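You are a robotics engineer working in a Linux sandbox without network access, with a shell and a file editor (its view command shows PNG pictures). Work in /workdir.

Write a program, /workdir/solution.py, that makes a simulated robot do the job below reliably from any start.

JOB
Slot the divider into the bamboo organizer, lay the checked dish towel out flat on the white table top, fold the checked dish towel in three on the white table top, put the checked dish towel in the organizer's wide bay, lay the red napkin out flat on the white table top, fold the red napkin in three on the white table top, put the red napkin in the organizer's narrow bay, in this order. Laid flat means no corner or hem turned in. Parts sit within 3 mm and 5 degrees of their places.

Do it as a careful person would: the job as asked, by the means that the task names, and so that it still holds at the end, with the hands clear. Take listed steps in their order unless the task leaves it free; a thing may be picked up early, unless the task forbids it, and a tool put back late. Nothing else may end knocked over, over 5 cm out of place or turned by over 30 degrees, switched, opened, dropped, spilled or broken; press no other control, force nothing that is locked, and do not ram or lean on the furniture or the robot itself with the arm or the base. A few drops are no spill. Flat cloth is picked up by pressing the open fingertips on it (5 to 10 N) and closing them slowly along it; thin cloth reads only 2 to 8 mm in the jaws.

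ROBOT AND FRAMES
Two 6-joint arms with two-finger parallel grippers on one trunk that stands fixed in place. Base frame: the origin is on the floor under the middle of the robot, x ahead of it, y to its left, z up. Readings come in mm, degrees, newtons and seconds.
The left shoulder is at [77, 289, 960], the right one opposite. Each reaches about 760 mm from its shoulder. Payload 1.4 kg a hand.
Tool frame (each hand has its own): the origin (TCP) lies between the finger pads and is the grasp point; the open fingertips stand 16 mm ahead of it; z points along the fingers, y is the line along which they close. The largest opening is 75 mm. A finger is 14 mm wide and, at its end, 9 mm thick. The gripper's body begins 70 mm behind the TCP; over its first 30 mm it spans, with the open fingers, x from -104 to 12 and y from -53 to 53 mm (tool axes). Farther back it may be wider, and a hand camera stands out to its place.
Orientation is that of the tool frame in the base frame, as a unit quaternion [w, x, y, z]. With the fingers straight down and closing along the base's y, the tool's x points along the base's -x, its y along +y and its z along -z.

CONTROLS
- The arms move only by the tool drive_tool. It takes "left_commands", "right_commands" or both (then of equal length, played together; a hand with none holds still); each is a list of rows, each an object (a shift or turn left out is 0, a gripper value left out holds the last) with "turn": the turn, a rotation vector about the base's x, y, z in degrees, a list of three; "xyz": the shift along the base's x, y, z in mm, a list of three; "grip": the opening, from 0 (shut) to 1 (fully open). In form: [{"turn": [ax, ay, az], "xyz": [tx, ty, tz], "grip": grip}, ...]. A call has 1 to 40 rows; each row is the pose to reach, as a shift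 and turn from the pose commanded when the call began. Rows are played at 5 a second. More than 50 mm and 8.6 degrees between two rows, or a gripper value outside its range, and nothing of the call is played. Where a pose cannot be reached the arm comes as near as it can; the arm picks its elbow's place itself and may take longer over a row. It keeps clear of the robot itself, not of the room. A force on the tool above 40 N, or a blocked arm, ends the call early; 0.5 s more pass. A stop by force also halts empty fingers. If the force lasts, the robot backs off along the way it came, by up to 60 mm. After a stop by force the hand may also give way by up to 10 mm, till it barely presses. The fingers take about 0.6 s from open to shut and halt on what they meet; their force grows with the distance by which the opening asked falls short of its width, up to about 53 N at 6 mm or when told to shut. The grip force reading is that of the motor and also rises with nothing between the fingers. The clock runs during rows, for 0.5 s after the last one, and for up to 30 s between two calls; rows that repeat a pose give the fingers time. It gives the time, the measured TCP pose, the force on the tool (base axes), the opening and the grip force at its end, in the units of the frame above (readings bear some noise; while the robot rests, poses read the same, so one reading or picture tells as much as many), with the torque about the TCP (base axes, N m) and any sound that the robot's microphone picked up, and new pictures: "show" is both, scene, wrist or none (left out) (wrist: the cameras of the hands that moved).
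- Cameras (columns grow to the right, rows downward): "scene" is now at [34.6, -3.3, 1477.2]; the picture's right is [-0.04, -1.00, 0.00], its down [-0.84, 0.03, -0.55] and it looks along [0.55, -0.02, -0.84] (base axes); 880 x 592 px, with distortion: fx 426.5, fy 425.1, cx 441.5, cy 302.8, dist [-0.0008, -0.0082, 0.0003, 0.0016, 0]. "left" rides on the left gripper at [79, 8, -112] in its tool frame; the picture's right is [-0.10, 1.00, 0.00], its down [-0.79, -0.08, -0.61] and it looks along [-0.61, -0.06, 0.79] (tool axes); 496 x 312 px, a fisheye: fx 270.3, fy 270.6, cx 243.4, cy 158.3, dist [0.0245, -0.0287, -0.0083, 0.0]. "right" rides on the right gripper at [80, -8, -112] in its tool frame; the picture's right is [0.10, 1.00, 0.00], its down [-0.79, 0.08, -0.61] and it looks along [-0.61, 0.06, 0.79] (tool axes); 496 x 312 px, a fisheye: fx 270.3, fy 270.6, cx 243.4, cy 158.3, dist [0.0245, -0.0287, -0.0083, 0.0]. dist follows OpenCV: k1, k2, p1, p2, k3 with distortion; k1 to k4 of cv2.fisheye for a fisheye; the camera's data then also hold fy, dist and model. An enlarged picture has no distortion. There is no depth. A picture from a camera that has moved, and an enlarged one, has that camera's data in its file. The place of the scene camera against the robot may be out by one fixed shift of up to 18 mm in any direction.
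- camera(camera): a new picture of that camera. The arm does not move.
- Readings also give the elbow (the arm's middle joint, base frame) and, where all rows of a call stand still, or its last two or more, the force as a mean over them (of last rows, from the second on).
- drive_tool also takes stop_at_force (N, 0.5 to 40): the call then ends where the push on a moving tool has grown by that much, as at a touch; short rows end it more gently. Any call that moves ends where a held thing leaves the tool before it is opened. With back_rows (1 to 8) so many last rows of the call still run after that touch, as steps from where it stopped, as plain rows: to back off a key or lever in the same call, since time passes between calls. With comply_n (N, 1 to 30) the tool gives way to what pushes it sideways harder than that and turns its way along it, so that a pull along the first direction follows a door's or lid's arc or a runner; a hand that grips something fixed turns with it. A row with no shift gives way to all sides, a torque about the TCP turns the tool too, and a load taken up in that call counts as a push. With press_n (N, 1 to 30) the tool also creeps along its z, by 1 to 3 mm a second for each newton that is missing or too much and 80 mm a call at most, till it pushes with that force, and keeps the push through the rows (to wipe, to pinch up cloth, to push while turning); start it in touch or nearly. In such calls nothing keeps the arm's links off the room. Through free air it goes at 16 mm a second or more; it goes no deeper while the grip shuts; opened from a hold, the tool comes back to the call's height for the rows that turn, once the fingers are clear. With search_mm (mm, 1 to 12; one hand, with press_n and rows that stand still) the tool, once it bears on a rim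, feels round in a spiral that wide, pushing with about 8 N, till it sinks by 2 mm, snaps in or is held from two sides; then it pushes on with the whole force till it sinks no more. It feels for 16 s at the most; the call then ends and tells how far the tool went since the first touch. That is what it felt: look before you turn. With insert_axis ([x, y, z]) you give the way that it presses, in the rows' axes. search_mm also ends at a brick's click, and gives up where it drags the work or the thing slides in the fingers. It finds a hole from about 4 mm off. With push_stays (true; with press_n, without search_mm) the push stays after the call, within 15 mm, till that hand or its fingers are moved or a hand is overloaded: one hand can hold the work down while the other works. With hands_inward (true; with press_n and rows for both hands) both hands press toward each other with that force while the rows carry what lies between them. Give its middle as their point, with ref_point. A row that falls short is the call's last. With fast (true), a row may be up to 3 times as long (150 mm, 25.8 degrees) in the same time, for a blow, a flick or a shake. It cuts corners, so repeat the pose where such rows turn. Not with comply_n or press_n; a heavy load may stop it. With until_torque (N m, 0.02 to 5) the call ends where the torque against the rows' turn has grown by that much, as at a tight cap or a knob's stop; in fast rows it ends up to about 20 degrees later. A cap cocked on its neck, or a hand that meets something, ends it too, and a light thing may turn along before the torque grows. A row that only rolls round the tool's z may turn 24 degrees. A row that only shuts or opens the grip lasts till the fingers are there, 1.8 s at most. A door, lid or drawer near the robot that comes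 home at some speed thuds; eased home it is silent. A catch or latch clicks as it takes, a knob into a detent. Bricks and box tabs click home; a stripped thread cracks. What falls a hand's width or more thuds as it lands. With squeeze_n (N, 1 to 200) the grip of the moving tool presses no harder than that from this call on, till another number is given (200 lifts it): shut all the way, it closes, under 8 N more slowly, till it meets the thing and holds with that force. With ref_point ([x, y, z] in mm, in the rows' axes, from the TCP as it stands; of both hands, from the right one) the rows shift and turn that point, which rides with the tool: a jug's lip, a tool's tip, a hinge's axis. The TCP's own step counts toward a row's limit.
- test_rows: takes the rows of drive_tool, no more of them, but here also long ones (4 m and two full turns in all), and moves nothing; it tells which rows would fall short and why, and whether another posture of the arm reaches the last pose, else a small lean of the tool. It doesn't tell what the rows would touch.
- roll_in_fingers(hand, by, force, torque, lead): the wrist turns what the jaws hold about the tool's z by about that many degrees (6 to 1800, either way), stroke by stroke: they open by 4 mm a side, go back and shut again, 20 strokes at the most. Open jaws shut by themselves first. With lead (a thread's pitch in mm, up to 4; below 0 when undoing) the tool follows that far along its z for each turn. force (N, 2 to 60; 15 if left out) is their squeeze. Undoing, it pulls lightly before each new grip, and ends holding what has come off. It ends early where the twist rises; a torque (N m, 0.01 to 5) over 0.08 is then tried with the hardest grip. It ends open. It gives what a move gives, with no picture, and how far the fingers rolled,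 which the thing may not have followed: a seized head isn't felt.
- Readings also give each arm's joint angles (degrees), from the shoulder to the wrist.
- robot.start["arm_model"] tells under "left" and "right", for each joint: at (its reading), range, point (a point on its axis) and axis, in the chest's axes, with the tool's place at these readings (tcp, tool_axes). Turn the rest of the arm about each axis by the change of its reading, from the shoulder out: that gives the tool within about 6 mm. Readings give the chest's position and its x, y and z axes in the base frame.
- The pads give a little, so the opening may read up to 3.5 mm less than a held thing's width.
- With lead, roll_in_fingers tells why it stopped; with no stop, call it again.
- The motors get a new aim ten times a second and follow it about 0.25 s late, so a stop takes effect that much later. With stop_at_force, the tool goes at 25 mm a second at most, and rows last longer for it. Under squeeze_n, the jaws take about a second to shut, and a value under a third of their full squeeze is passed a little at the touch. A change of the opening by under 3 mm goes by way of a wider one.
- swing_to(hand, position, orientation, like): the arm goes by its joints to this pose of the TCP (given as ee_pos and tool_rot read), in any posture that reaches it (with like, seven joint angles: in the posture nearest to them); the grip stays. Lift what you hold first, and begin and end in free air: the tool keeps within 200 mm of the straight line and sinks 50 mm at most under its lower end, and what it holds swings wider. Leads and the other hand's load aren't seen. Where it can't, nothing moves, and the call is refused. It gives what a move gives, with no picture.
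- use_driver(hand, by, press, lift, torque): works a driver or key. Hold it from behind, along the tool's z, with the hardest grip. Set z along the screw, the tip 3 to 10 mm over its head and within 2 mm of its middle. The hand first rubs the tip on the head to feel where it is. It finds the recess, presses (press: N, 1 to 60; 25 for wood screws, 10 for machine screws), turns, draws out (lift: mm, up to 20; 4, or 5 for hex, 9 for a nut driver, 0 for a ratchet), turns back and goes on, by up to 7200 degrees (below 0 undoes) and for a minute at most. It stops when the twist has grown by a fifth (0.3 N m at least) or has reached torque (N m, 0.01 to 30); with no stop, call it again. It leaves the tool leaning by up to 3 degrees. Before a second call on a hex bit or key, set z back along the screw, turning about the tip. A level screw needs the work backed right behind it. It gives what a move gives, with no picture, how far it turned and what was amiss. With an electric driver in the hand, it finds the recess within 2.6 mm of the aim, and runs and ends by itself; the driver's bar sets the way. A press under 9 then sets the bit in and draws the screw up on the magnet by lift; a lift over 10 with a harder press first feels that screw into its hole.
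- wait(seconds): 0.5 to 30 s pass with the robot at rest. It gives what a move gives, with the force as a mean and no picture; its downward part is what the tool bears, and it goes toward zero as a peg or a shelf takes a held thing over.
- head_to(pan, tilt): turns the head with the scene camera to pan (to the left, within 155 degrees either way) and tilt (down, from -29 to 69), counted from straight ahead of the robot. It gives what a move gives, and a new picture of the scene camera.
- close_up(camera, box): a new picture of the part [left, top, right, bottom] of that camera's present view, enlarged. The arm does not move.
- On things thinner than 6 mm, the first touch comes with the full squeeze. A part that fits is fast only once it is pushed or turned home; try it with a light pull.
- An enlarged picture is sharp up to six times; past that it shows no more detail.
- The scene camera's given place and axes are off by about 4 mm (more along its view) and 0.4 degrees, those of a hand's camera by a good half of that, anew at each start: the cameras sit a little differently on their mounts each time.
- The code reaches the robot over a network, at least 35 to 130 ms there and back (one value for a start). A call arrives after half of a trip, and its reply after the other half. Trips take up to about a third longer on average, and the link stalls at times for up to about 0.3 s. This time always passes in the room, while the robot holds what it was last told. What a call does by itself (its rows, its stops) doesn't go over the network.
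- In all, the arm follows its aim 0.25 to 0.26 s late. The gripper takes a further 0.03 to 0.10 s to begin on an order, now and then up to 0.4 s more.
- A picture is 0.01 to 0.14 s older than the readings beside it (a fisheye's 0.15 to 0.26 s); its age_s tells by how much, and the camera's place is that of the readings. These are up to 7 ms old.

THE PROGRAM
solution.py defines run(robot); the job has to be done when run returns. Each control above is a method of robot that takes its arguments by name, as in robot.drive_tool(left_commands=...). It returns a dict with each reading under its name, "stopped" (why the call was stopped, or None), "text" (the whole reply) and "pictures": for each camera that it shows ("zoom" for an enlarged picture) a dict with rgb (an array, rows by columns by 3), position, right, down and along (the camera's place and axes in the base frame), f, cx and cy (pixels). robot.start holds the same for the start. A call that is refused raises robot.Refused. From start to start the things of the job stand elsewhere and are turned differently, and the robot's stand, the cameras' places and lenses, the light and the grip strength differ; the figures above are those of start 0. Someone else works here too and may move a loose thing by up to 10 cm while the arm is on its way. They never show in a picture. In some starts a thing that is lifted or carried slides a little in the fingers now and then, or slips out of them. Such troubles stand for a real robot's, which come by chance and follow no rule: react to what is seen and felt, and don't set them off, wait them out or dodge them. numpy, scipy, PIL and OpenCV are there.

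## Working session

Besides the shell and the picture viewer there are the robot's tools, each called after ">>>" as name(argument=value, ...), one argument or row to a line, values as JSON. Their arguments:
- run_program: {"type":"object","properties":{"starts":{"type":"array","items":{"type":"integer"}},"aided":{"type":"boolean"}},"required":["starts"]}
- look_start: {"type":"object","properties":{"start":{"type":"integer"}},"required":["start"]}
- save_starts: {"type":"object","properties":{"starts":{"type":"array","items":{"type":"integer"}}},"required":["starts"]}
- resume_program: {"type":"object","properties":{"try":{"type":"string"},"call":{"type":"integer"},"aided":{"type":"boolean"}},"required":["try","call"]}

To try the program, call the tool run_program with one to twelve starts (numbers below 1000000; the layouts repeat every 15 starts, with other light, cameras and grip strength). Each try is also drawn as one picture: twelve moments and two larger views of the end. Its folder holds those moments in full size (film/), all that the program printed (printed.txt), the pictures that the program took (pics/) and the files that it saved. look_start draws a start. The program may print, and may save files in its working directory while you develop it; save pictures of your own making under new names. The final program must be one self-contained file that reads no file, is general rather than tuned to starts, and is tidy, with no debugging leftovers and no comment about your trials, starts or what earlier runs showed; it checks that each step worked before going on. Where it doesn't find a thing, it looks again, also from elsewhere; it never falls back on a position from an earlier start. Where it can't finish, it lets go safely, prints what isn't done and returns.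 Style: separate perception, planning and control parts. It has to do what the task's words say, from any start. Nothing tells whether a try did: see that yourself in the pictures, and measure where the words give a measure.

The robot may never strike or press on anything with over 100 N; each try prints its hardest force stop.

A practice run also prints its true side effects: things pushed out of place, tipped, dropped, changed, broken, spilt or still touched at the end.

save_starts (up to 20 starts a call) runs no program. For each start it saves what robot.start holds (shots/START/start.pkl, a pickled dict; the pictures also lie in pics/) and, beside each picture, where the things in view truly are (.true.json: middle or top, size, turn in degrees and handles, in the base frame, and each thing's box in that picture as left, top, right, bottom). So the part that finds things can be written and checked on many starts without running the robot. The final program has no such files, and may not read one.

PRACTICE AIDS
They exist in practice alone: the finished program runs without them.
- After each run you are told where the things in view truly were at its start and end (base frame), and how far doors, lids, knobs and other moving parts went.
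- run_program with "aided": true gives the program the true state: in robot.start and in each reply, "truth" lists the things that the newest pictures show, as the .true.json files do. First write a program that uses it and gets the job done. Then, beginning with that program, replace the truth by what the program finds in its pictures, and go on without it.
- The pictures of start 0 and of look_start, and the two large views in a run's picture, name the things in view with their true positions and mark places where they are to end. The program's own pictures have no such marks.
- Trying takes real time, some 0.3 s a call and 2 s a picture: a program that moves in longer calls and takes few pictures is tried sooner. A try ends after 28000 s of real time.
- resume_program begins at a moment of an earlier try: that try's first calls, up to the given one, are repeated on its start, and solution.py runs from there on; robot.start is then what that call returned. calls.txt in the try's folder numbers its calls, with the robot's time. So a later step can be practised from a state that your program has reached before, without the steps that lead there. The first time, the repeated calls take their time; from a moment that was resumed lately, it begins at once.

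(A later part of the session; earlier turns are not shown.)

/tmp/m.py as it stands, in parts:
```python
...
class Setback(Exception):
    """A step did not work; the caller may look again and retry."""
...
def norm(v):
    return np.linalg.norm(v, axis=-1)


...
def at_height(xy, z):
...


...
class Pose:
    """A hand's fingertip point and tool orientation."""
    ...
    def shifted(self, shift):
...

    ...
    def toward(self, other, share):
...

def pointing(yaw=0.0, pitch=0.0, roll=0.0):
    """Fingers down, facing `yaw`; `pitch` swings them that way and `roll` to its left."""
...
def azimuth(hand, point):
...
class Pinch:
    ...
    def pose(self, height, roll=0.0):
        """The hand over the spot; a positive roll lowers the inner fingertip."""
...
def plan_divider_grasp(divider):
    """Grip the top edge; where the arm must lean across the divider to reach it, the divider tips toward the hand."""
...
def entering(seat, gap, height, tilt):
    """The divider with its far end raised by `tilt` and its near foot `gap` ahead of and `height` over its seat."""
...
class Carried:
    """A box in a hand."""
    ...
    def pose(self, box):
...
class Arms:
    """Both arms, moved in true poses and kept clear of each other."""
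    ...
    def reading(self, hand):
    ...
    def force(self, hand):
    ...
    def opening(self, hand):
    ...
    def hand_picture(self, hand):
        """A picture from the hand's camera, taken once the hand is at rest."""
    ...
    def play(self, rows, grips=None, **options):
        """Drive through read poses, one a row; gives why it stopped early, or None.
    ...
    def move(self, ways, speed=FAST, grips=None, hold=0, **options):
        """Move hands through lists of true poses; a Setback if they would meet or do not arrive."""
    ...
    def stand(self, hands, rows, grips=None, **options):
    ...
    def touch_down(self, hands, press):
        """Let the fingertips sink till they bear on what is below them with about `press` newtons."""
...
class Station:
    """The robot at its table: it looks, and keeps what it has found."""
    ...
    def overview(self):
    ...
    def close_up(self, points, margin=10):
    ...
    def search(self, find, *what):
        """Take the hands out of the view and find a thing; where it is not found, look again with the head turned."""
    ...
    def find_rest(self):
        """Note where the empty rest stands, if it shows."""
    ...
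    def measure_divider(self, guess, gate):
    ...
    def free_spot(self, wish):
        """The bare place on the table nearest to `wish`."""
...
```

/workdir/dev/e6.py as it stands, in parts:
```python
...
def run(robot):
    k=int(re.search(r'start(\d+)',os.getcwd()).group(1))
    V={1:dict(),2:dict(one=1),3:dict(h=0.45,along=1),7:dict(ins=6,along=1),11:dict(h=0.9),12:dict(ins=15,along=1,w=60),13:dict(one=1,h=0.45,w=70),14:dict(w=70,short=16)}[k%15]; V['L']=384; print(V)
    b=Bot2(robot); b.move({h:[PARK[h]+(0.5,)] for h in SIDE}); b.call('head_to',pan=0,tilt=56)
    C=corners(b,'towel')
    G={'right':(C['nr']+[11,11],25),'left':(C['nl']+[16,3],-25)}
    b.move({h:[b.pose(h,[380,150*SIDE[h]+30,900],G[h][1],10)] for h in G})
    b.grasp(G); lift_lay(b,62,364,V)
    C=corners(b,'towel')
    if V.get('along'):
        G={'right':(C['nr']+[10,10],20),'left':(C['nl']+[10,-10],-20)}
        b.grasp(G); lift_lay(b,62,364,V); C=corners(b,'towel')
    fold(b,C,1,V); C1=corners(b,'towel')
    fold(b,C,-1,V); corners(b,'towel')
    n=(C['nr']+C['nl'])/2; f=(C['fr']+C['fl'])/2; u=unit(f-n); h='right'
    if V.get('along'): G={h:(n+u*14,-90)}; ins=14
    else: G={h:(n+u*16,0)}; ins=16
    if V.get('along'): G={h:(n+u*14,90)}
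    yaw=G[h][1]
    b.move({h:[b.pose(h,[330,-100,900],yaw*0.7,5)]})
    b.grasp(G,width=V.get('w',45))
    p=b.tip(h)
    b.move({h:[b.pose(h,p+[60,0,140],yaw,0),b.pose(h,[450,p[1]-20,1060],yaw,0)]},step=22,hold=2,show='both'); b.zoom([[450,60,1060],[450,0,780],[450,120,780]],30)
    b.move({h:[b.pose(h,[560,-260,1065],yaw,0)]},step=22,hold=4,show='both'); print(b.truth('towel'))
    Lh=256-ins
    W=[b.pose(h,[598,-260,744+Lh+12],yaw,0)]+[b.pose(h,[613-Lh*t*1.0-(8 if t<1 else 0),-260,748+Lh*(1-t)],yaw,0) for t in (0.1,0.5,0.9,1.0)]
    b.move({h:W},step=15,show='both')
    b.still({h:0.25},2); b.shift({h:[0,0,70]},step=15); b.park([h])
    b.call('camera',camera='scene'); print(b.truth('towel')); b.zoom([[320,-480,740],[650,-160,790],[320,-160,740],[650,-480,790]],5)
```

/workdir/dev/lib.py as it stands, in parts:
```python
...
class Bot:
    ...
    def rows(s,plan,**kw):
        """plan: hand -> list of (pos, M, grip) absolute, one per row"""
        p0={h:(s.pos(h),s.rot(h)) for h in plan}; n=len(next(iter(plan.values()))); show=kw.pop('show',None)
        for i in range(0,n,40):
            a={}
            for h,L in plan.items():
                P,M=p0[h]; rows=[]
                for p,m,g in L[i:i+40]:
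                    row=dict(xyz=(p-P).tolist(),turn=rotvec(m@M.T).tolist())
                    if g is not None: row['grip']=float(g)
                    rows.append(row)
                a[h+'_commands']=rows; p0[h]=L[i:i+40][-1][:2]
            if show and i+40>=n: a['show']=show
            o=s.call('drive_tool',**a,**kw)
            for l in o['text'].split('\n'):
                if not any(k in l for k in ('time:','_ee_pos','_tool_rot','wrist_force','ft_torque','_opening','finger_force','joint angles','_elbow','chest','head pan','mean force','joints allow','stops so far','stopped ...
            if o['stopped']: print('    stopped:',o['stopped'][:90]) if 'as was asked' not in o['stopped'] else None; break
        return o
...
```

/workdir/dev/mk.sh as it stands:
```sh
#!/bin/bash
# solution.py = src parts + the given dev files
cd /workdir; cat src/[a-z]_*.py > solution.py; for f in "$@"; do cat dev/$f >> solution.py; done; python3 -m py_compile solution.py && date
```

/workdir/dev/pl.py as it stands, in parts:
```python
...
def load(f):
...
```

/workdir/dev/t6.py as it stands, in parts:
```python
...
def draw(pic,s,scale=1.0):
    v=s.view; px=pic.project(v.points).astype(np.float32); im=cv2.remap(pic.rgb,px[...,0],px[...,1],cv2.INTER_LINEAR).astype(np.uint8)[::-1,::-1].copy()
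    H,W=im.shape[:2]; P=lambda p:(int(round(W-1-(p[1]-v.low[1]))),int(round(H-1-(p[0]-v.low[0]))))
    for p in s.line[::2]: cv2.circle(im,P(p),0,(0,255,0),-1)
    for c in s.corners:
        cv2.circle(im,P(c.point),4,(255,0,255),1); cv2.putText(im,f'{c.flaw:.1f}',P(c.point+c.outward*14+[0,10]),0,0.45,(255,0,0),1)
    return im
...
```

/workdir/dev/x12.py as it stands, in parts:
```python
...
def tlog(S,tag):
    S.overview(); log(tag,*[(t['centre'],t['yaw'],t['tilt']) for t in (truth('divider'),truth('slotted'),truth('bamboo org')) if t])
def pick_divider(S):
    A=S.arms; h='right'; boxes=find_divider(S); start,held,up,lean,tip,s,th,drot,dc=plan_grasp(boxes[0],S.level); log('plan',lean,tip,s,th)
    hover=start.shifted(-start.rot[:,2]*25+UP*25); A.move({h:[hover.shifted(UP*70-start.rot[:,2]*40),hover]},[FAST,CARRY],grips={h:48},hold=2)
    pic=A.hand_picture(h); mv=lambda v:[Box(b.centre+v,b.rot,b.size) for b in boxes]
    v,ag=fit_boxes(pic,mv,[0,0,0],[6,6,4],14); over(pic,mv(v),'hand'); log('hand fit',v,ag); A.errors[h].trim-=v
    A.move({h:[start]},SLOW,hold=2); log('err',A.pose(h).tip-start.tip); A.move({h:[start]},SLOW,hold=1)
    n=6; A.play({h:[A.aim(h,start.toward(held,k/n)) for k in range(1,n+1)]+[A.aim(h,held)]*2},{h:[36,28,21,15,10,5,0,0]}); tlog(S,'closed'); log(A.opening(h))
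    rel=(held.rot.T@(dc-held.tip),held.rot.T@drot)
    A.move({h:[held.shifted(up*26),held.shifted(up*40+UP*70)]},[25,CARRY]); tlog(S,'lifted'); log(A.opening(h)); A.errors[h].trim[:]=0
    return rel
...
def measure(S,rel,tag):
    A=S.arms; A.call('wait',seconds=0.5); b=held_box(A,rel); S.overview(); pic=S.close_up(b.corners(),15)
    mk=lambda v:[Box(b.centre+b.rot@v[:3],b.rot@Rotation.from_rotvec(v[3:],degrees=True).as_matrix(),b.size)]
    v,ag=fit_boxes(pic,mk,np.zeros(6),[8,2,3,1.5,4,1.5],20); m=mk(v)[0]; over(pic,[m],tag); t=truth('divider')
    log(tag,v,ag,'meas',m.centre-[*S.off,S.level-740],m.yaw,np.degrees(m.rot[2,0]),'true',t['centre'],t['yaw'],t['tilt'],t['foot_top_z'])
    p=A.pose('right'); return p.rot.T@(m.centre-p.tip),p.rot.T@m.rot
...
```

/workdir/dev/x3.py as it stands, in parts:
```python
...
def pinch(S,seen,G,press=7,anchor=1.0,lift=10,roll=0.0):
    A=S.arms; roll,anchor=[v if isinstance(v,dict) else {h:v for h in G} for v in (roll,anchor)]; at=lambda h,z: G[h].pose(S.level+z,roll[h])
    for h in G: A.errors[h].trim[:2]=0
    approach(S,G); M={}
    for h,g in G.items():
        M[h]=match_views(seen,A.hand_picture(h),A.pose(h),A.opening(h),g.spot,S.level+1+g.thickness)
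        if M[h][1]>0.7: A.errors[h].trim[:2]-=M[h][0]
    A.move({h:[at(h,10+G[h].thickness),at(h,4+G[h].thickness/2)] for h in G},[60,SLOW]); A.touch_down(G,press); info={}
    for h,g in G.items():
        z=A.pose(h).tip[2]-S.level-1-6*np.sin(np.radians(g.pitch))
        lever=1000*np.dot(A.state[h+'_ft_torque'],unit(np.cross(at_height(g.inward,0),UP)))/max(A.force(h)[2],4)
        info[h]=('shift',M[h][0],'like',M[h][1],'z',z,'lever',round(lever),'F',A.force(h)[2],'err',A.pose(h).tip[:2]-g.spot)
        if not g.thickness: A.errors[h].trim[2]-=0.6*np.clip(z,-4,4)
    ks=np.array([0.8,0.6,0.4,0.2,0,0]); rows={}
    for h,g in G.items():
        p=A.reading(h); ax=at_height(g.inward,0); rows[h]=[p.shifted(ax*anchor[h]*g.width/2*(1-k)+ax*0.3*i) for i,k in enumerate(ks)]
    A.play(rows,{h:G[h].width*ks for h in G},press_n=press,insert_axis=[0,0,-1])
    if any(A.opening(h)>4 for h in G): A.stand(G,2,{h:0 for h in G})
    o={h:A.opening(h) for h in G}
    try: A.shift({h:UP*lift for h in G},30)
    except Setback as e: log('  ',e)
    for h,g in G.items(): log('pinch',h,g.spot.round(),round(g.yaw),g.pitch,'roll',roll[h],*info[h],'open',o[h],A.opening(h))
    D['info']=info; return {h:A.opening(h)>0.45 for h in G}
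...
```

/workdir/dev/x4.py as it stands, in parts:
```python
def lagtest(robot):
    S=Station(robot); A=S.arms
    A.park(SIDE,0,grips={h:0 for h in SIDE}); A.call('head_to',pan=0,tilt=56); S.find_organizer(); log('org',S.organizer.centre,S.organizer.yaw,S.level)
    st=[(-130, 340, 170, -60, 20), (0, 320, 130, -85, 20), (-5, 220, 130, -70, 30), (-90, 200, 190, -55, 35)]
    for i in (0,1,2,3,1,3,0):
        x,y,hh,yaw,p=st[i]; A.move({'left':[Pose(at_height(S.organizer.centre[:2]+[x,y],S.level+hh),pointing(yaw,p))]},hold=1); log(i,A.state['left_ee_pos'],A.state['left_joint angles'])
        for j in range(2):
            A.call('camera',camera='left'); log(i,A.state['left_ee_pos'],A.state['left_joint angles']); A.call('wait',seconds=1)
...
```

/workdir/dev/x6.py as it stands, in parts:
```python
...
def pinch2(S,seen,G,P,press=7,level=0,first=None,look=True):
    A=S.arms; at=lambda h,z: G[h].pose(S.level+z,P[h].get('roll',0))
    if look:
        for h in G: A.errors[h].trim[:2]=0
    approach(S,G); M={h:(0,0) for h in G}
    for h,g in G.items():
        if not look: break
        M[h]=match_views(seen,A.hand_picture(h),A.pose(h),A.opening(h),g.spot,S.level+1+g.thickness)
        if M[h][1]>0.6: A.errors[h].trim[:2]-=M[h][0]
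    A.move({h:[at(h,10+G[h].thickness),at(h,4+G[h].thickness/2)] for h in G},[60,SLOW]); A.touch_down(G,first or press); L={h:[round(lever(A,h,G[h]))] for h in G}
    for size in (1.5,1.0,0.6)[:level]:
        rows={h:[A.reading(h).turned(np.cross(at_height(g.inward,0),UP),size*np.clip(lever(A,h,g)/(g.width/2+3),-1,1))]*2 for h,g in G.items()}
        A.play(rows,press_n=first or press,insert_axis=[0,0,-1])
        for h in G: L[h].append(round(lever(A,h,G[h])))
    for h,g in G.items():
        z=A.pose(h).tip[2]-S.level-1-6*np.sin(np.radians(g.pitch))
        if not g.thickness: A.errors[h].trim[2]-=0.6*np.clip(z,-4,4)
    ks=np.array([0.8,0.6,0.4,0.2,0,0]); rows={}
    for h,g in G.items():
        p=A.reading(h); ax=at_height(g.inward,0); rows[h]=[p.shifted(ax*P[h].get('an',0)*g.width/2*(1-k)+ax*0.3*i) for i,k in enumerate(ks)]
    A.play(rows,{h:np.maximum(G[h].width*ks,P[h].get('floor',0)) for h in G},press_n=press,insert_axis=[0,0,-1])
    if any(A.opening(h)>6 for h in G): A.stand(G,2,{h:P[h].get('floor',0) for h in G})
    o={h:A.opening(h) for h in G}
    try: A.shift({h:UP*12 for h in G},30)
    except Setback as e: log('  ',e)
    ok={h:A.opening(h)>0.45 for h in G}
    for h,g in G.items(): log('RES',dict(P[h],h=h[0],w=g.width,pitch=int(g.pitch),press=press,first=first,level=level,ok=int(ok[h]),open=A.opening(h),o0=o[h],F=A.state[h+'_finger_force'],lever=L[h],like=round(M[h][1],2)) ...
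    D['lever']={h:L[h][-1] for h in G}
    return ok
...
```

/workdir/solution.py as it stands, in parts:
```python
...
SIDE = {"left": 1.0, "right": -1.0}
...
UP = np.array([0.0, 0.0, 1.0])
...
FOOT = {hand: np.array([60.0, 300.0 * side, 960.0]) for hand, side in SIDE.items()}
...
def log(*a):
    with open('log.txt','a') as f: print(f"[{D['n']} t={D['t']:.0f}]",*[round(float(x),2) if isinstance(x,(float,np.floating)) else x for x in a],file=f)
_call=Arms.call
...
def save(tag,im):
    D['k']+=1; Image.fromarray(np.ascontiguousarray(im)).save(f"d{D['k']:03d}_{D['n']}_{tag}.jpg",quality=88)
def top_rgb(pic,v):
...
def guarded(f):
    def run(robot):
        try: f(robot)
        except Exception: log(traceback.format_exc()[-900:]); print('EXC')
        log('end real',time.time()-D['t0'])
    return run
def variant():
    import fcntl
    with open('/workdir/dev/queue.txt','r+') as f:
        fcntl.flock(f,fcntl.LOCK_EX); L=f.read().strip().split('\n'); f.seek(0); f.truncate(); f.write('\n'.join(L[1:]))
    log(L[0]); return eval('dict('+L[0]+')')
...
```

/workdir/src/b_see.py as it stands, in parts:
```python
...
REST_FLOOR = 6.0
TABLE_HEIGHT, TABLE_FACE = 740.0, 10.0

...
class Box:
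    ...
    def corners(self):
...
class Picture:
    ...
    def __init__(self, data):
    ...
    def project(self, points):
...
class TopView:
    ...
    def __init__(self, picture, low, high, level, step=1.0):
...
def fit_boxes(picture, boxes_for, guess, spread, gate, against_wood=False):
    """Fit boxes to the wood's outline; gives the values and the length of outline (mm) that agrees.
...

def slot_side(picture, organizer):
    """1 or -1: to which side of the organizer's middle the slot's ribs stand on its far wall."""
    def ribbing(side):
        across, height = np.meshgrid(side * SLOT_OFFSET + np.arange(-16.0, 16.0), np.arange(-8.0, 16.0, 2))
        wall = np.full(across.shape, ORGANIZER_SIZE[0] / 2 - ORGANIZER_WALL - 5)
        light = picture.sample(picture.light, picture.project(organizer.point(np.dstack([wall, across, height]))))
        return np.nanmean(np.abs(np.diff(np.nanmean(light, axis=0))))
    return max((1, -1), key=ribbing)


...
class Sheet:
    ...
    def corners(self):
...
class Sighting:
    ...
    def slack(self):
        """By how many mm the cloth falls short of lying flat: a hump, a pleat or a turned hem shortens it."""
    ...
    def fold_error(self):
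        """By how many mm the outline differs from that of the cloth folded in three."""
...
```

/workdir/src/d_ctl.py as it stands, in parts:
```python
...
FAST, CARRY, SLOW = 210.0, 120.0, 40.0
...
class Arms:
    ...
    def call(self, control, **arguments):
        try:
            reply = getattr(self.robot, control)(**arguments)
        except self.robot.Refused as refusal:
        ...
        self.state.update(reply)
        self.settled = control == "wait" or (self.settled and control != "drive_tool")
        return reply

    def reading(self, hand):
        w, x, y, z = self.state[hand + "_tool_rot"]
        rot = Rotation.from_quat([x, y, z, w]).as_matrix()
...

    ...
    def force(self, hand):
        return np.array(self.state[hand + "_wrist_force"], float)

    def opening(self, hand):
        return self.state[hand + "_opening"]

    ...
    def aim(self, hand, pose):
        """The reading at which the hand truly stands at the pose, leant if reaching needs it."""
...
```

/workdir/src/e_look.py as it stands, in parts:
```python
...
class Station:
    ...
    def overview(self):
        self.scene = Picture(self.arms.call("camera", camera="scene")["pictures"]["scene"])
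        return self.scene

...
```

```bash
cd /workdir && sed -i 's/TABLE_HEIGHT, TABLE_FACE = 740.0, 10.0/TABLE_HEIGHT, TABLE_FACE = 740.0, 18.5/' src/b_see.py && cat > src/f_div.py <<'E'


# ---------------------------------------------------------------------------------------------
# The job: getting ready and slotting the divider
# ---------------------------------------------------------------------------------------------

def calibrate(station, hand):
    """Learn an arm's errors from its camera's views of the organizer and a touch on the table."""
    arms, views = station.arms, []
    station.search(station.find_organizer)
    centre, spot = station.organizer.centre, station.free_spot([360, 130 * SIDE[hand] + 50])
    if norm(centre - FOOT[hand]) < 600:
        stands = [(-155, 0, 250, 0, 8), (-35, 0, 160, 0, 0), (-90, 110, 170, -25, 0), (-10, 220, 130, -75, 0)]
    else:
        stands = [(-130, 340, 170, -60, 20), (0, 320, 130, -85, 20), (-5, 220, 130, -70, 30), (-90, 200, 190, -55, 35)]
    for x, y, height, yaw, pitch in stands:
        tip = at_height(centre[:2] + [x, y], station.level + height)
        arms.move({hand: [Pose(tip, pointing(yaw, pitch))]}, grips={hand: 0}, hold=1)
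        views.append((arms.reading(hand), arms.hand_picture(hand)))
    fit_arm_errors(arms.errors[hand], views, [], station.organizer)
    down = Pose(at_height(spot, station.level), pointing(azimuth(hand, spot)))
    arms.move({hand: [down.shifted(UP * 130), down.shifted(UP * 22)]}, [FAST, CARRY])
    arms.touch_down([hand], 7)
    fit_arm_errors(arms.errors[hand], views, [arms.reading(hand)], station.organizer)
    arms.shift({hand: UP * 15})


def take_divider(station):
    """Grip the divider's top edge and lift it out of its rest; gives it as carried."""
    arms, boxes = station.arms, station.search(station.find_divider)
    grasp = plan_divider_grasp(boxes[0])
    if grasp is None:
        raise Setback("the divider is out of reach")
    back = -grasp.open_pose.rot[:, 2]
    hover = grasp.open_pose.shifted(25 * (back + UP))
    arms.move({"right": [hover.shifted(70 * UP + 40 * back), hover]}, [FAST, CARRY], {"right": 48}, hold=2)
    shift, agreeing = fit_boxes(arms.hand_picture("right"), lambda v: [replace(box, centre=box.centre + v) for box in boxes],
                                np.zeros(3), [6, 6, 4], 14)
    log('hand fit', shift, agreeing)
    if agreeing < 150:
        raise Setback("the divider is no longer where it was seen")
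    arms.errors["right"].trim = -shift
    for _ in range(2):
        arms.move({"right": [grasp.open_pose]}, SLOW, hold=1)
    closing = [arms.aim("right", grasp.open_pose.toward(grasp.shut_pose, share)) for share in np.minimum(np.arange(1, 9) / 6, 1)]
    arms.play({"right": closing}, {"right": [36, 28, 21, 15, 10, 5, 0, 0]})
    tlog(station, 'closed')
    arms.move({"right": [grasp.shut_pose.shifted(UP * 30), grasp.shut_pose.shifted(UP * 100)]}, [25, CARRY])
    arms.errors["right"].trim = np.zeros(3)
    tlog(station, 'lifted')
    if not 4 < arms.opening("right") < 11:
        raise Setback("the divider is not in the hand")
    return Carried(grasp.shut_pose, grasp.divider)


def insert_divider(station, carried):
    """Line the divider up over the slot, set its near end in, then swing its far end down and press it home."""
    arms, seat = station.arms, station.seat()

    def bring(stages, speed, **options):
        arms.move({"right": [carried.pose(entering(seat, *stage)) for stage in stages]}, speed, **options)

    bring([(0, 110, 0)], CARRY)
    for stage, gate in (((0, 78, 0), 20), ((5, 52, 5), 8)):
        bring([stage], CARRY, hold=2)
        arms.call("wait", seconds=0.5)
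        divider, agreeing = station.measure_divider(carried.box(arms.pose("right")), gate)
        if agreeing < 150:
            raise Setback("the divider is not seen in the hand")
        carried = Carried(arms.pose("right"), divider)
    bring([(5, 52, 5)], SLOW, hold=2)
    tlog(station, 'over')
    bring([(5, 28, 5), (-5, 27, 5)], 25, hold=1)
    tlog(station, 'near in')
    bring([(-5, 24, 0), (-1, 20, 0), (-1, 6, 0)], 25, hold=1)
    tlog(station, 'far in')
    arms.touch_down(["right"], 8)
    tlog(station, 'pressed')
    log('height', (carried.box(arms.pose("right")).centre - seat.centre), np.degrees(carried.box(arms.pose("right")).rot[2, 0]))
    arms.stand(["right"], 2, {"right": 30})
    arms.shift({"right": UP * 50}, 80)
    tlog(station, 'released')
E
cat > dev/dbg.py <<'E'


# ---- dev hooks
import os,time,pickle,traceback
from PIL import Image
np.set_printoptions(precision=1,suppress=True,linewidth=220)
START=int(re.search(r'start(\d+)',os.getcwd()).group(1)) if re.search(r'start(\d+)',os.getcwd()) else 0
D=dict(n=0,t=0,t0=time.time(),k=0,truth={},off=np.zeros(3))
def log(*a):
    with open('log.txt','a') as f: print(f"[{D['n']} t={D['t']:.0f}]",*[round(float(x),2) if isinstance(x,(float,np.floating)) else x for x in a],file=f)
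_call=Arms.call
def call(self,control,**a):
    r=_call(self,control,**a); D['n']+=1; D['t']=self.state['time']; D['arms']=self
    for t in r.get('truth',[]) or []: D['truth'][t['name']]=t
    if control=='drive_tool':
        for l in r['text'].split('\n'):
            if not any(k in l for k in ('time:','_ee_pos','_tool_rot','wrist_force','ft_torque','_opening','finger_force','joint angles','_elbow','chest','head pan','mean force','joints allow','stops so far','truth','picture','as was asked')): log('   !',l[:170])
    return r
Arms.call=call
_si=Setback.__init__
def _init(self,*a): Exception.__init__(self,*a); log('SETBACK',*a)
Setback.__init__=_init
def truth(name):
    for k,t in D['truth'].items():
        if name in k: return t
def save(tag,im):
    D['k']+=1; Image.fromarray(np.ascontiguousarray(im)).save(f"d{D['k']:03d}_{D['n']}_{tag}.jpg",quality=88)
def top_rgb(pic,v):
    px=pic.project(v.points).astype(np.float32); return cv2.remap(pic.rgb,px[...,0],px[...,1],cv2.INTER_LINEAR).astype(np.uint8)[::-1,::-1].copy()
def draw(pic,s,marks=()):
    v=s.view; im=top_rgb(pic,v); H,W=im.shape[:2]; P=lambda p:(int(round(W-1-(p[1]-v.low[1]))),int(round(H-1-(p[0]-v.low[0]))))
    for p in s.line[::4]: cv2.circle(im,P(p),0,(0,255,0),-1)
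    for c in s.corners:
        cv2.circle(im,P(c.point),3,(255,0,255),1); cv2.putText(im,f'{c.flaw:.1f}',P(c.point+c.outward*14+[0,10]),0,0.4,(255,0,0),1)
    return im
def over(pic,boxes,tag):
    im=pic.rgb.astype(np.uint8).copy()
    for b in boxes:
        c=b.corners()
        for i,j in Box.EDGES:
            for p in pic.project(np.linspace(c[i],c[j],2+int(norm(c[i]-c[j])/6))): cv2.circle(im,(int(round(p[0])),int(round(p[1]))),0,(0,255,0),-1)
    save(tag,im)
_find=Station.find_cloth
def find_cloth(self,cloth,*a):
    s=_find(self,cloth,*a); save('look'+cloth.name[0],draw(self.picture,s)); t=truth(cloth.name); h=s.sheet; o=D['off'][:2]
    log('look',cloth.name[:3],'cover',s.cover,'c',h.centre-o,np.array([h.depth,h.span]),'yaw',h.yaw,'slack',s.slack(),'fold',s.fold_error(),'| true',*([np.array(t['corners']).astype(int).tolist(),t['top_z']] if t else [])); return s
Station.find_cloth=find_cloth
_survey=Station.survey
def survey(self):
    _survey(self); t=truth('bamboo org'); D['off']=self.organizer.centre-(t['centre'] if t else [485,-322,762])-[0,0,0.5]; log('survey',D['off'],self.slot,self.front-D['off'][0])
Station.survey=survey
_fd=fit_divider
def fit_divider(picture,guess,gate):
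    b,ag=_fd(picture,guess,gate); over(picture,[b],'div'); t=truth('divider') or {}
    log('divider fit',(b.centre-guess.centre),ag,'meas',b.centre-D['off'],b.yaw,np.degrees(b.rot[2,0]),'true',t.get('centre'),t.get('yaw'),t.get('foot_top_z')); return b,ag
_fa=fit_arm_errors
def fit_arm_errors(e,v,t,o):
    _fa(e,v,t,o)
    if t: log('cal',e.hand,e.values)
def tlog(S,tag):
    S.overview(); log(tag,*[(t['centre'],t['yaw'],t['tilt'],t['foot_top_z']) for t in (truth('divider'),truth('slotted'),truth('bamboo org')) if t],S.arms.force('right'),S.arms.opening('right'))
def snap(arms,hand,tag):
    save(tag+hand[0],arms.call('camera',camera=hand)['pictures'][hand]['rgb'][20:230,90:400])
def zoom(S,tag,lo=(300,-150),hi=(620,280)):
    S.overview(); save(tag,S.close_up([[x+D['off'][0],y+D['off'][1],S.level] for x in (lo[0],hi[0]) for y in (lo[1],hi[1])]).rgb.astype(np.uint8)[::2,::2])
def guarded(f):
    def run(robot):
        try: f(robot)
        except Exception: log(traceback.format_exc()[-900:]); print('EXC')
        log('end real',time.time()-D['t0'])
    return run
def keep(S,name='state'):
    pickle.dump(dict(n=D['n'],off=D['off'],plain={k:getattr(S,k) for k in('gaze','level','front','slot')},boxes={k:vars(getattr(S,k)) for k in('organizer','rest') if getattr(S,k)},err={h:vars(e) for h,e in S.arms.errors.items()}),open(name+'.pkl','wb')); log('keep',name)
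def restore(robot,f):
    S=Station(robot); d=pickle.load(open(f,'rb')); vars(S).update(d['plain']); vars(S).update({k:Box(**v) for k,v in d['boxes'].items()}); D['off']=d['off']
    for h,e in d['err'].items(): vars(S.arms.errors[h]).update(e)
    return S
def variant():
    import fcntl
    with open('/workdir/dev/queue.txt','r+') as f:
        fcntl.flock(f,fcntl.LOCK_EX); L=f.read().strip().split('\n'); f.seek(0); f.truncate(); f.write('\n'.join(L[1:]))
    log(L[0]); return eval('dict('+L[0]+')')
E
cat > dev/y1.py <<'E'
@guarded
def run(robot):
    S=Station(robot); A=S.arms; S.search(S.survey); calibrate(S,'right'); insert_divider(S,take_divider(S))
    S.search(S.find_organizer); S.find_rest(); t=truth('slotted'); log('rest',S.rest and (S.rest.centre-D['off'],S.rest.yaw),t and (t['centre'],t['yaw'])); S.measure_divider(S.seat(),10); keep(S)
E
dev/mk.sh dbg.py y1.py
```

```text
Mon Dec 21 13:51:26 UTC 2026
```

>>> run_program(
  starts=[101,202,303,404,505,606,707,808,909,1010,1111,1212],
  aided=true,
)

```text
start 101: the program ran to its end; ended at 78 s after 61 calls; force stops 0; side effects: none; picture: runs/029_start101/film.png
truly, at the start (base frame, mm): bamboo divider middle [722.0, -64.0, 772.0], turned -88.0 degrees; checked dish towel middle [470.0, 50.0, 759.0]; white table top top [635.0, -22.0, 740.0], turned 90.0 degrees; organizer's wide bay top [485.0, -260.0, 744.0], turned 0.0 degrees; red napkin middle [466.0, 354.0, 762.0]; organizer's narrow bay top [485.0, -406.0, 744.0], turned 0.0 degrees; bamboo organizer middle [485.0, -322.0, 762.0], turned 0.0 degrees
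truly, at the end (base frame, mm): bamboo divider middle [487.0, -347.0, 791.0], turned -178.0 degrees; checked dish towel middle [470.0, 50.0, 759.0]; white table top top [635.0, -22.0, 740.0], turned 90.0 degrees; organizer's wide bay top [481.0, -261.0, 744.0], turned 0.0 degrees; red napkin middle [466.0, 354.0, 762.0]; organizer's narrow bay top [481.0, -407.0, 744.0], turned 0.0 degrees; bamboo organizer middle [481.0, -322.0, 762.0], turned 0.0 degrees

start 202: the program ran to its end; ended at 38 s after 28 calls; force stops 0; side effects: none; picture: runs/029_start202/film.png
truly, at the start (base frame, mm): bamboo divider middle [704.0, -12.0, 772.0], turned -117.0 degrees; checked dish towel middle [470.0, 50.0, 759.0]; white table top top [635.0, -22.0, 740.0], turned 90.0 degrees; organizer's wide bay top [485.0, -260.0, 744.0], turned 0.0 degrees; red napkin middle [466.0, 354.0, 762.0]; organizer's narrow bay top [485.0, -406.0, 744.0], turned 0.0 degrees; bamboo organizer middle [485.0, -322.0, 762.0], turned 0.0 degrees
truly, at the end (base frame, mm): bamboo divider middle [704.0, -12.0, 772.0], turned -117.0 degrees; checked dish towel middle [470.0, 50.0, 759.0]; white table top top [635.0, -22.0, 740.0], turned 90.0 degrees; organizer's wide bay top [485.0, -260.0, 744.0], turned 0.0 degrees; red napkin middle [466.0, 354.0, 762.0]; organizer's narrow bay top [485.0, -406.0, 744.0], turned 0.0 degrees; slotted rest middle [704.0, -12.0, 751.0], turned -117.0 degrees; bamboo organizer middle [485.0, -322.0, 762.0], turned 0.0 degrees
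EXC

start 303: the program ran to its end; ended at 74 s after 61 calls; force stops 0; side effects: none; picture: runs/029_start303/film.png
truly, at the start (base frame, mm): bamboo divider middle [653.0, 1.0, 772.0], turned -86.0 degrees; checked dish towel middle [470.0, 49.0, 759.0]; white table top top [635.0, -22.0, 740.0], turned 90.0 degrees; organizer's wide bay top [485.0, -261.0, 744.0], turned 0.0 degrees; red napkin middle [466.0, 353.0, 762.0]; organizer's narrow bay top [485.0, -407.0, 744.0], turned 0.0 degrees; bamboo organizer middle [485.0, -322.0, 762.0], turned 0.0 degrees; slotted rest middle [653.0, 1.0, 751.0], turned -86.0 degrees
truly, at the end (base frame, mm): bamboo divider middle [505.0, -346.0, 793.0], turned 177.0 degrees; checked dish towel middle [470.0, 49.0, 759.0]; white table top top [635.0, -22.0, 740.0], turned 90.0 degrees; organizer's wide bay top [485.0, -260.0, 744.0], turned 0.0 degrees; red napkin middle [466.0, 353.0, 762.0]; organizer's narrow bay top [485.0, -406.0, 744.0], turned 0.0 degrees; bamboo organizer middle [485.0, -322.0, 762.0], turned 0.0 degrees

start 404: the program ran to its end; ended at 54 s after 34 calls; force stops 0; side effects: divider rest is still touched; linen divider is still touched; picture: runs/029_start404/film.png
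truly, at the start (base frame, mm): bamboo divider middle [673.0, -45.0, 772.0], turned -90.0 degrees; checked dish towel middle [470.0, 49.0, 759.0]; white table top top [635.0, -22.0, 740.0], turned 90.0 degrees; organizer's wide bay top [485.0, -261.0, 744.0], turned 0.0 degrees; red napkin middle [466.0, 353.0, 762.0]; organizer's narrow bay top [485.0, -407.0, 744.0], turned 0.0 degrees; bamboo organizer middle [485.0, -322.0, 762.0], turned 0.0 degrees
truly, at the end (base frame, mm): bamboo divider middle [650.0, -44.0, 862.0], turned -89.0 degrees; checked dish towel middle [470.0, 49.0, 759.0]; white table top top [635.0, -22.0, 740.0], turned 90.0 degrees; organizer's wide bay top [485.0, -261.0, 744.0], turned 0.0 degrees; red napkin middle [466.0, 353.0, 762.0]; organizer's narrow bay top [485.0, -407.0, 744.0], turned 0.0 degrees; slotted rest middle [661.0, -44.0, 844.0], turned -89.0 degrees; bamboo organizer middle [485.0, -322.0, 762.0], turned 0.0 degrees
EXC

start 505: the program ran to its end; ended at 79 s after 61 calls; force stops 0; side effects: none; picture: runs/029_start505/film.png
truly, at the start (base frame, mm): bamboo divider middle [620.0, 13.0, 772.0], turned -94.0 degrees; checked dish towel middle [470.0, 50.0, 759.0]; white table top top [635.0, -22.0, 740.0], turned 90.0 degrees; organizer's wide bay top [485.0, -260.0, 744.0], turned 0.0 degrees; red napkin middle [466.0, 354.0, 762.0]; organizer's narrow bay top [485.0, -406.0, 744.0], turned 0.0 degrees; bamboo organizer middle [485.0, -322.0, 762.0], turned 0.0 degrees; slotted rest middle [620.0, 13.0, 751.0], turned -94.0 degrees
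truly, at the end (base frame, mm): bamboo divider middle [486.0, -346.0, 771.0], turned -180.0 degrees; checked dish towel middle [470.0, 50.0, 759.0]; white table top top [635.0, -22.0, 740.0], turned 90.0 degrees; organizer's wide bay top [485.0, -261.0, 744.0], turned 0.0 degrees; red napkin middle [466.0, 354.0, 762.0]; organizer's narrow bay top [485.0, -407.0, 744.0], turned 0.0 degrees; bamboo organizer middle [485.0, -323.0, 762.0], turned 0.0 degrees

start 606: the program ran to its end; ended at 74 s after 60 calls; force stops 0; side effects: none; picture: runs/029_start606/film.png
truly, at the start (base frame, mm): bamboo divider middle [610.0, 18.0, 772.0], turned -91.0 degrees; checked dish towel middle [470.0, 49.0, 759.0]; white table top top [635.0, -22.0, 740.0], turned 90.0 degrees; organizer's wide bay top [485.0, -261.0, 744.0], turned 0.0 degrees; red napkin middle [466.0, 353.0, 762.0]; organizer's narrow bay top [485.0, -407.0, 744.0], turned 0.0 degrees; bamboo organizer middle [485.0, -322.0, 762.0], turned 0.0 degrees; slotted rest middle [610.0, 18.0, 751.0], turned -91.0 degrees
truly, at the end (base frame, mm): bamboo divider middle [485.0, -342.0, 791.0], turned 179.0 degrees; checked dish towel middle [470.0, 49.0, 759.0]; white table top top [635.0, -22.0, 740.0], turned 90.0 degrees; organizer's wide bay top [485.0, -261.0, 744.0], turned 0.0 degrees; red napkin middle [466.0, 353.0, 762.0]; organizer's narrow bay top [485.0, -407.0, 744.0], turned 0.0 degrees; bamboo organizer middle [485.0, -322.0, 762.0], turned 0.0 degrees

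start 707: the program ran to its end; ended at 40 s after 29 calls; force stops 0; side effects: none; picture: runs/029_start707/film.png
truly, at the start (base frame, mm): bamboo divider middle [674.0, 7.0, 772.0], turned -107.0 degrees; checked dish towel middle [470.0, 49.0, 759.0]; white table top top [635.0, -22.0, 740.0], turned 90.0 degrees; organizer's wide bay top [485.0, -261.0, 744.0], turned 0.0 degrees; red napkin middle [466.0, 353.0, 762.0]; organizer's narrow bay top [485.0, -407.0, 744.0], turned 0.0 degrees; bamboo organizer middle [485.0, -322.0, 762.0], turned 0.0 degrees; slotted rest middle [674.0, 7.0, 751.0], turned -107.0 degrees
truly, at the end (base frame, mm): bamboo divider middle [674.0, 7.0, 772.0], turned -107.0 degrees; checked dish towel middle [470.0, 49.0, 759.0]; white table top top [635.0, -22.0, 740.0], turned 90.0 degrees; organizer's wide bay top [485.0, -261.0, 744.0], turned 0.0 degrees; red napkin middle [466.0, 353.0, 762.0]; slotted rest middle [674.0, 7.0, 751.0], turned -107.0 degrees; bamboo organizer middle [485.0, -322.0, 762.0], turned 0.0 degrees
EXC

start 808: the program ran to its end; ended at 49 s after 34 calls; force stops 0; side effects: divider rest tipped; picture: runs/029_start808/film.png
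truly, at the start (base frame, mm): bamboo divider middle [693.0, 1.0, 772.0], turned -64.0 degrees; checked dish towel middle [470.0, 49.0, 759.0]; white table top top [635.0, -22.0, 740.0], turned 90.0 degrees; organizer's wide bay top [485.0, -261.0, 744.0], turned 0.0 degrees; red napkin middle [466.0, 353.0, 762.0]; organizer's narrow bay top [485.0, -407.0, 744.0], turned 0.0 degrees; bamboo organizer middle [485.0, -322.0, 762.0], turned 0.0 degrees; slotted rest middle [693.0, 1.0, 751.0], turned -64.0 degrees
truly, at the end (base frame, mm): bamboo divider middle [753.0, 26.0, 751.0], turned -63.0 degrees; checked dish towel middle [470.0, 49.0, 759.0]; white table top top [635.0, -22.0, 740.0], turned 90.0 degrees; organizer's wide bay top [485.0, -261.0, 744.0], turned 0.0 degrees; red napkin middle [466.0, 353.0, 762.0]; organizer's narrow bay top [485.0, -407.0, 744.0], turned 0.0 degrees; slotted rest middle [774.0, 37.0, 758.0], turned -63.0 degrees; bamboo organizer middle [485.0, -322.0, 762.0], turned 0.0 degrees
EXC

start 909: the program ran to its end; ended at 40 s after 28 calls; force stops 0; side effects: none; picture: runs/029_start909/film.png
truly, at the start (base frame, mm): bamboo divider middle [628.0, 69.0, 772.0], turned -102.0 degrees; checked dish towel middle [470.0, 49.0, 759.0]; white table top top [635.0, -22.0, 740.0], turned 90.0 degrees; organizer's wide bay top [485.0, -261.0, 744.0], turned 0.0 degrees; red napkin middle [466.0, 353.0, 762.0]; organizer's narrow bay top [485.0, -407.0, 744.0], turned 0.0 degrees; bamboo organizer middle [485.0, -322.0, 762.0], turned 0.0 degrees; slotted rest middle [628.0, 69.0, 751.0], turned -102.0 degrees
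truly, at the end (base frame, mm): bamboo divider middle [628.0, 69.0, 772.0], turned -102.0 degrees; checked dish towel middle [470.0, 49.0, 759.0]; white table top top [635.0, -22.0, 740.0], turned 90.0 degrees; organizer's wide bay top [485.0, -261.0, 744.0], turned 0.0 degrees; red napkin middle [466.0, 353.0, 762.0]; slotted rest middle [628.0, 69.0, 751.0], turned -102.0 degrees; bamboo organizer middle [485.0, -322.0, 762.0], turned 0.0 degrees
EXC

start 1010: the program ran to its end; ended at 77 s after 61 calls; force stops 0; side effects: none; picture: runs/029_start1010/film.png
truly, at the start (base frame, mm): bamboo divider middle [650.0, 34.0, 772.0], turned -70.0 degrees; checked dish towel middle [470.0, 49.0, 759.0]; white table top top [635.0, -22.0, 740.0], turned 90.0 degrees; organizer's wide bay top [485.0, -261.0, 744.0], turned 0.0 degrees; red napkin middle [466.0, 353.0, 762.0]; organizer's narrow bay top [485.0, -407.0, 744.0], turned 0.0 degrees; bamboo organizer middle [485.0, -322.0, 762.0], turned 0.0 degrees; slotted rest middle [650.0, 34.0, 751.0], turned -70.0 degrees
truly, at the end (base frame, mm): bamboo divider middle [484.0, -340.0, 791.0], turned 179.0 degrees; checked dish towel middle [470.0, 49.0, 759.0]; white table top top [635.0, -22.0, 740.0], turned 90.0 degrees; organizer's wide bay top [478.0, -260.0, 744.0], turned 0.0 degrees; red napkin middle [466.0, 353.0, 762.0]; organizer's narrow bay top [477.0, -406.0, 744.0], turned 0.0 degrees; bamboo organizer middle [477.0, -322.0, 762.0], turned 0.0 degrees

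start 1111: the program ran to its end; ended at 39 s after 28 calls; force stops 0; side effects: none; picture: runs/029_start1111/film.png
truly, at the start (base frame, mm): bamboo divider middle [677.0, 41.0, 772.0], turned -92.0 degrees; checked dish towel middle [470.0, 49.0, 759.0]; white table top top [635.0, -22.0, 740.0], turned 90.0 degrees; organizer's wide bay top [485.0, -261.0, 744.0], turned 0.0 degrees; red napkin middle [466.0, 353.0, 762.0]; organizer's narrow bay top [485.0, -407.0, 744.0], turned 0.0 degrees; bamboo organizer middle [485.0, -322.0, 762.0], turned 0.0 degrees
truly, at the end (base frame, mm): bamboo divider middle [677.0, 41.0, 772.0], turned -92.0 degrees; checked dish towel middle [470.0, 49.0, 759.0]; white table top top [635.0, -22.0, 740.0], turned 90.0 degrees; organizer's wide bay top [485.0, -261.0, 744.0], turned 0.0 degrees; red napkin middle [466.0, 353.0, 762.0]; organizer's narrow bay top [485.0, -407.0, 744.0], turned 0.0 degrees; slotted rest middle [677.0, 41.0, 751.0], turned -92.0 degrees; bamboo organizer middle [485.0, -322.0, 762.0], turned 0.0 degrees
EXC

start 1212: the program ran to its end; ended at 56 s after 34 calls; force stops 0; side effects: divider rest is still touched; linen divider is still touched; picture: runs/029_start1212/film.png
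truly, at the start (base frame, mm): bamboo divider middle [657.0, -8.0, 772.0], turned -93.0 degrees; checked dish towel middle [470.0, 49.0, 759.0]; white table top top [635.0, -22.0, 740.0], turned 90.0 degrees; organizer's wide bay top [485.0, -261.0, 744.0], turned 0.0 degrees; red napkin middle [466.0, 353.0, 762.0]; organizer's narrow bay top [485.0, -407.0, 744.0], turned 0.0 degrees; bamboo organizer middle [485.0, -322.0, 762.0], turned 0.0 degrees; slotted rest middle [657.0, -8.0, 751.0], turned -93.0 degrees
truly, at the end (base frame, mm): bamboo divider middle [624.0, -7.0, 858.0], turned -93.0 degrees; checked dish towel middle [470.0, 49.0, 759.0]; white table top top [635.0, -22.0, 740.0], turned 90.0 degrees; organizer's wide bay top [485.0, -261.0, 744.0], turned 0.0 degrees; red napkin middle [466.0, 353.0, 762.0]; slotted rest middle [633.0, -7.0, 838.0], turned -93.0 degrees; bamboo organizer middle [485.0, -322.0, 762.0], turned 0.0 degrees
EXC
```

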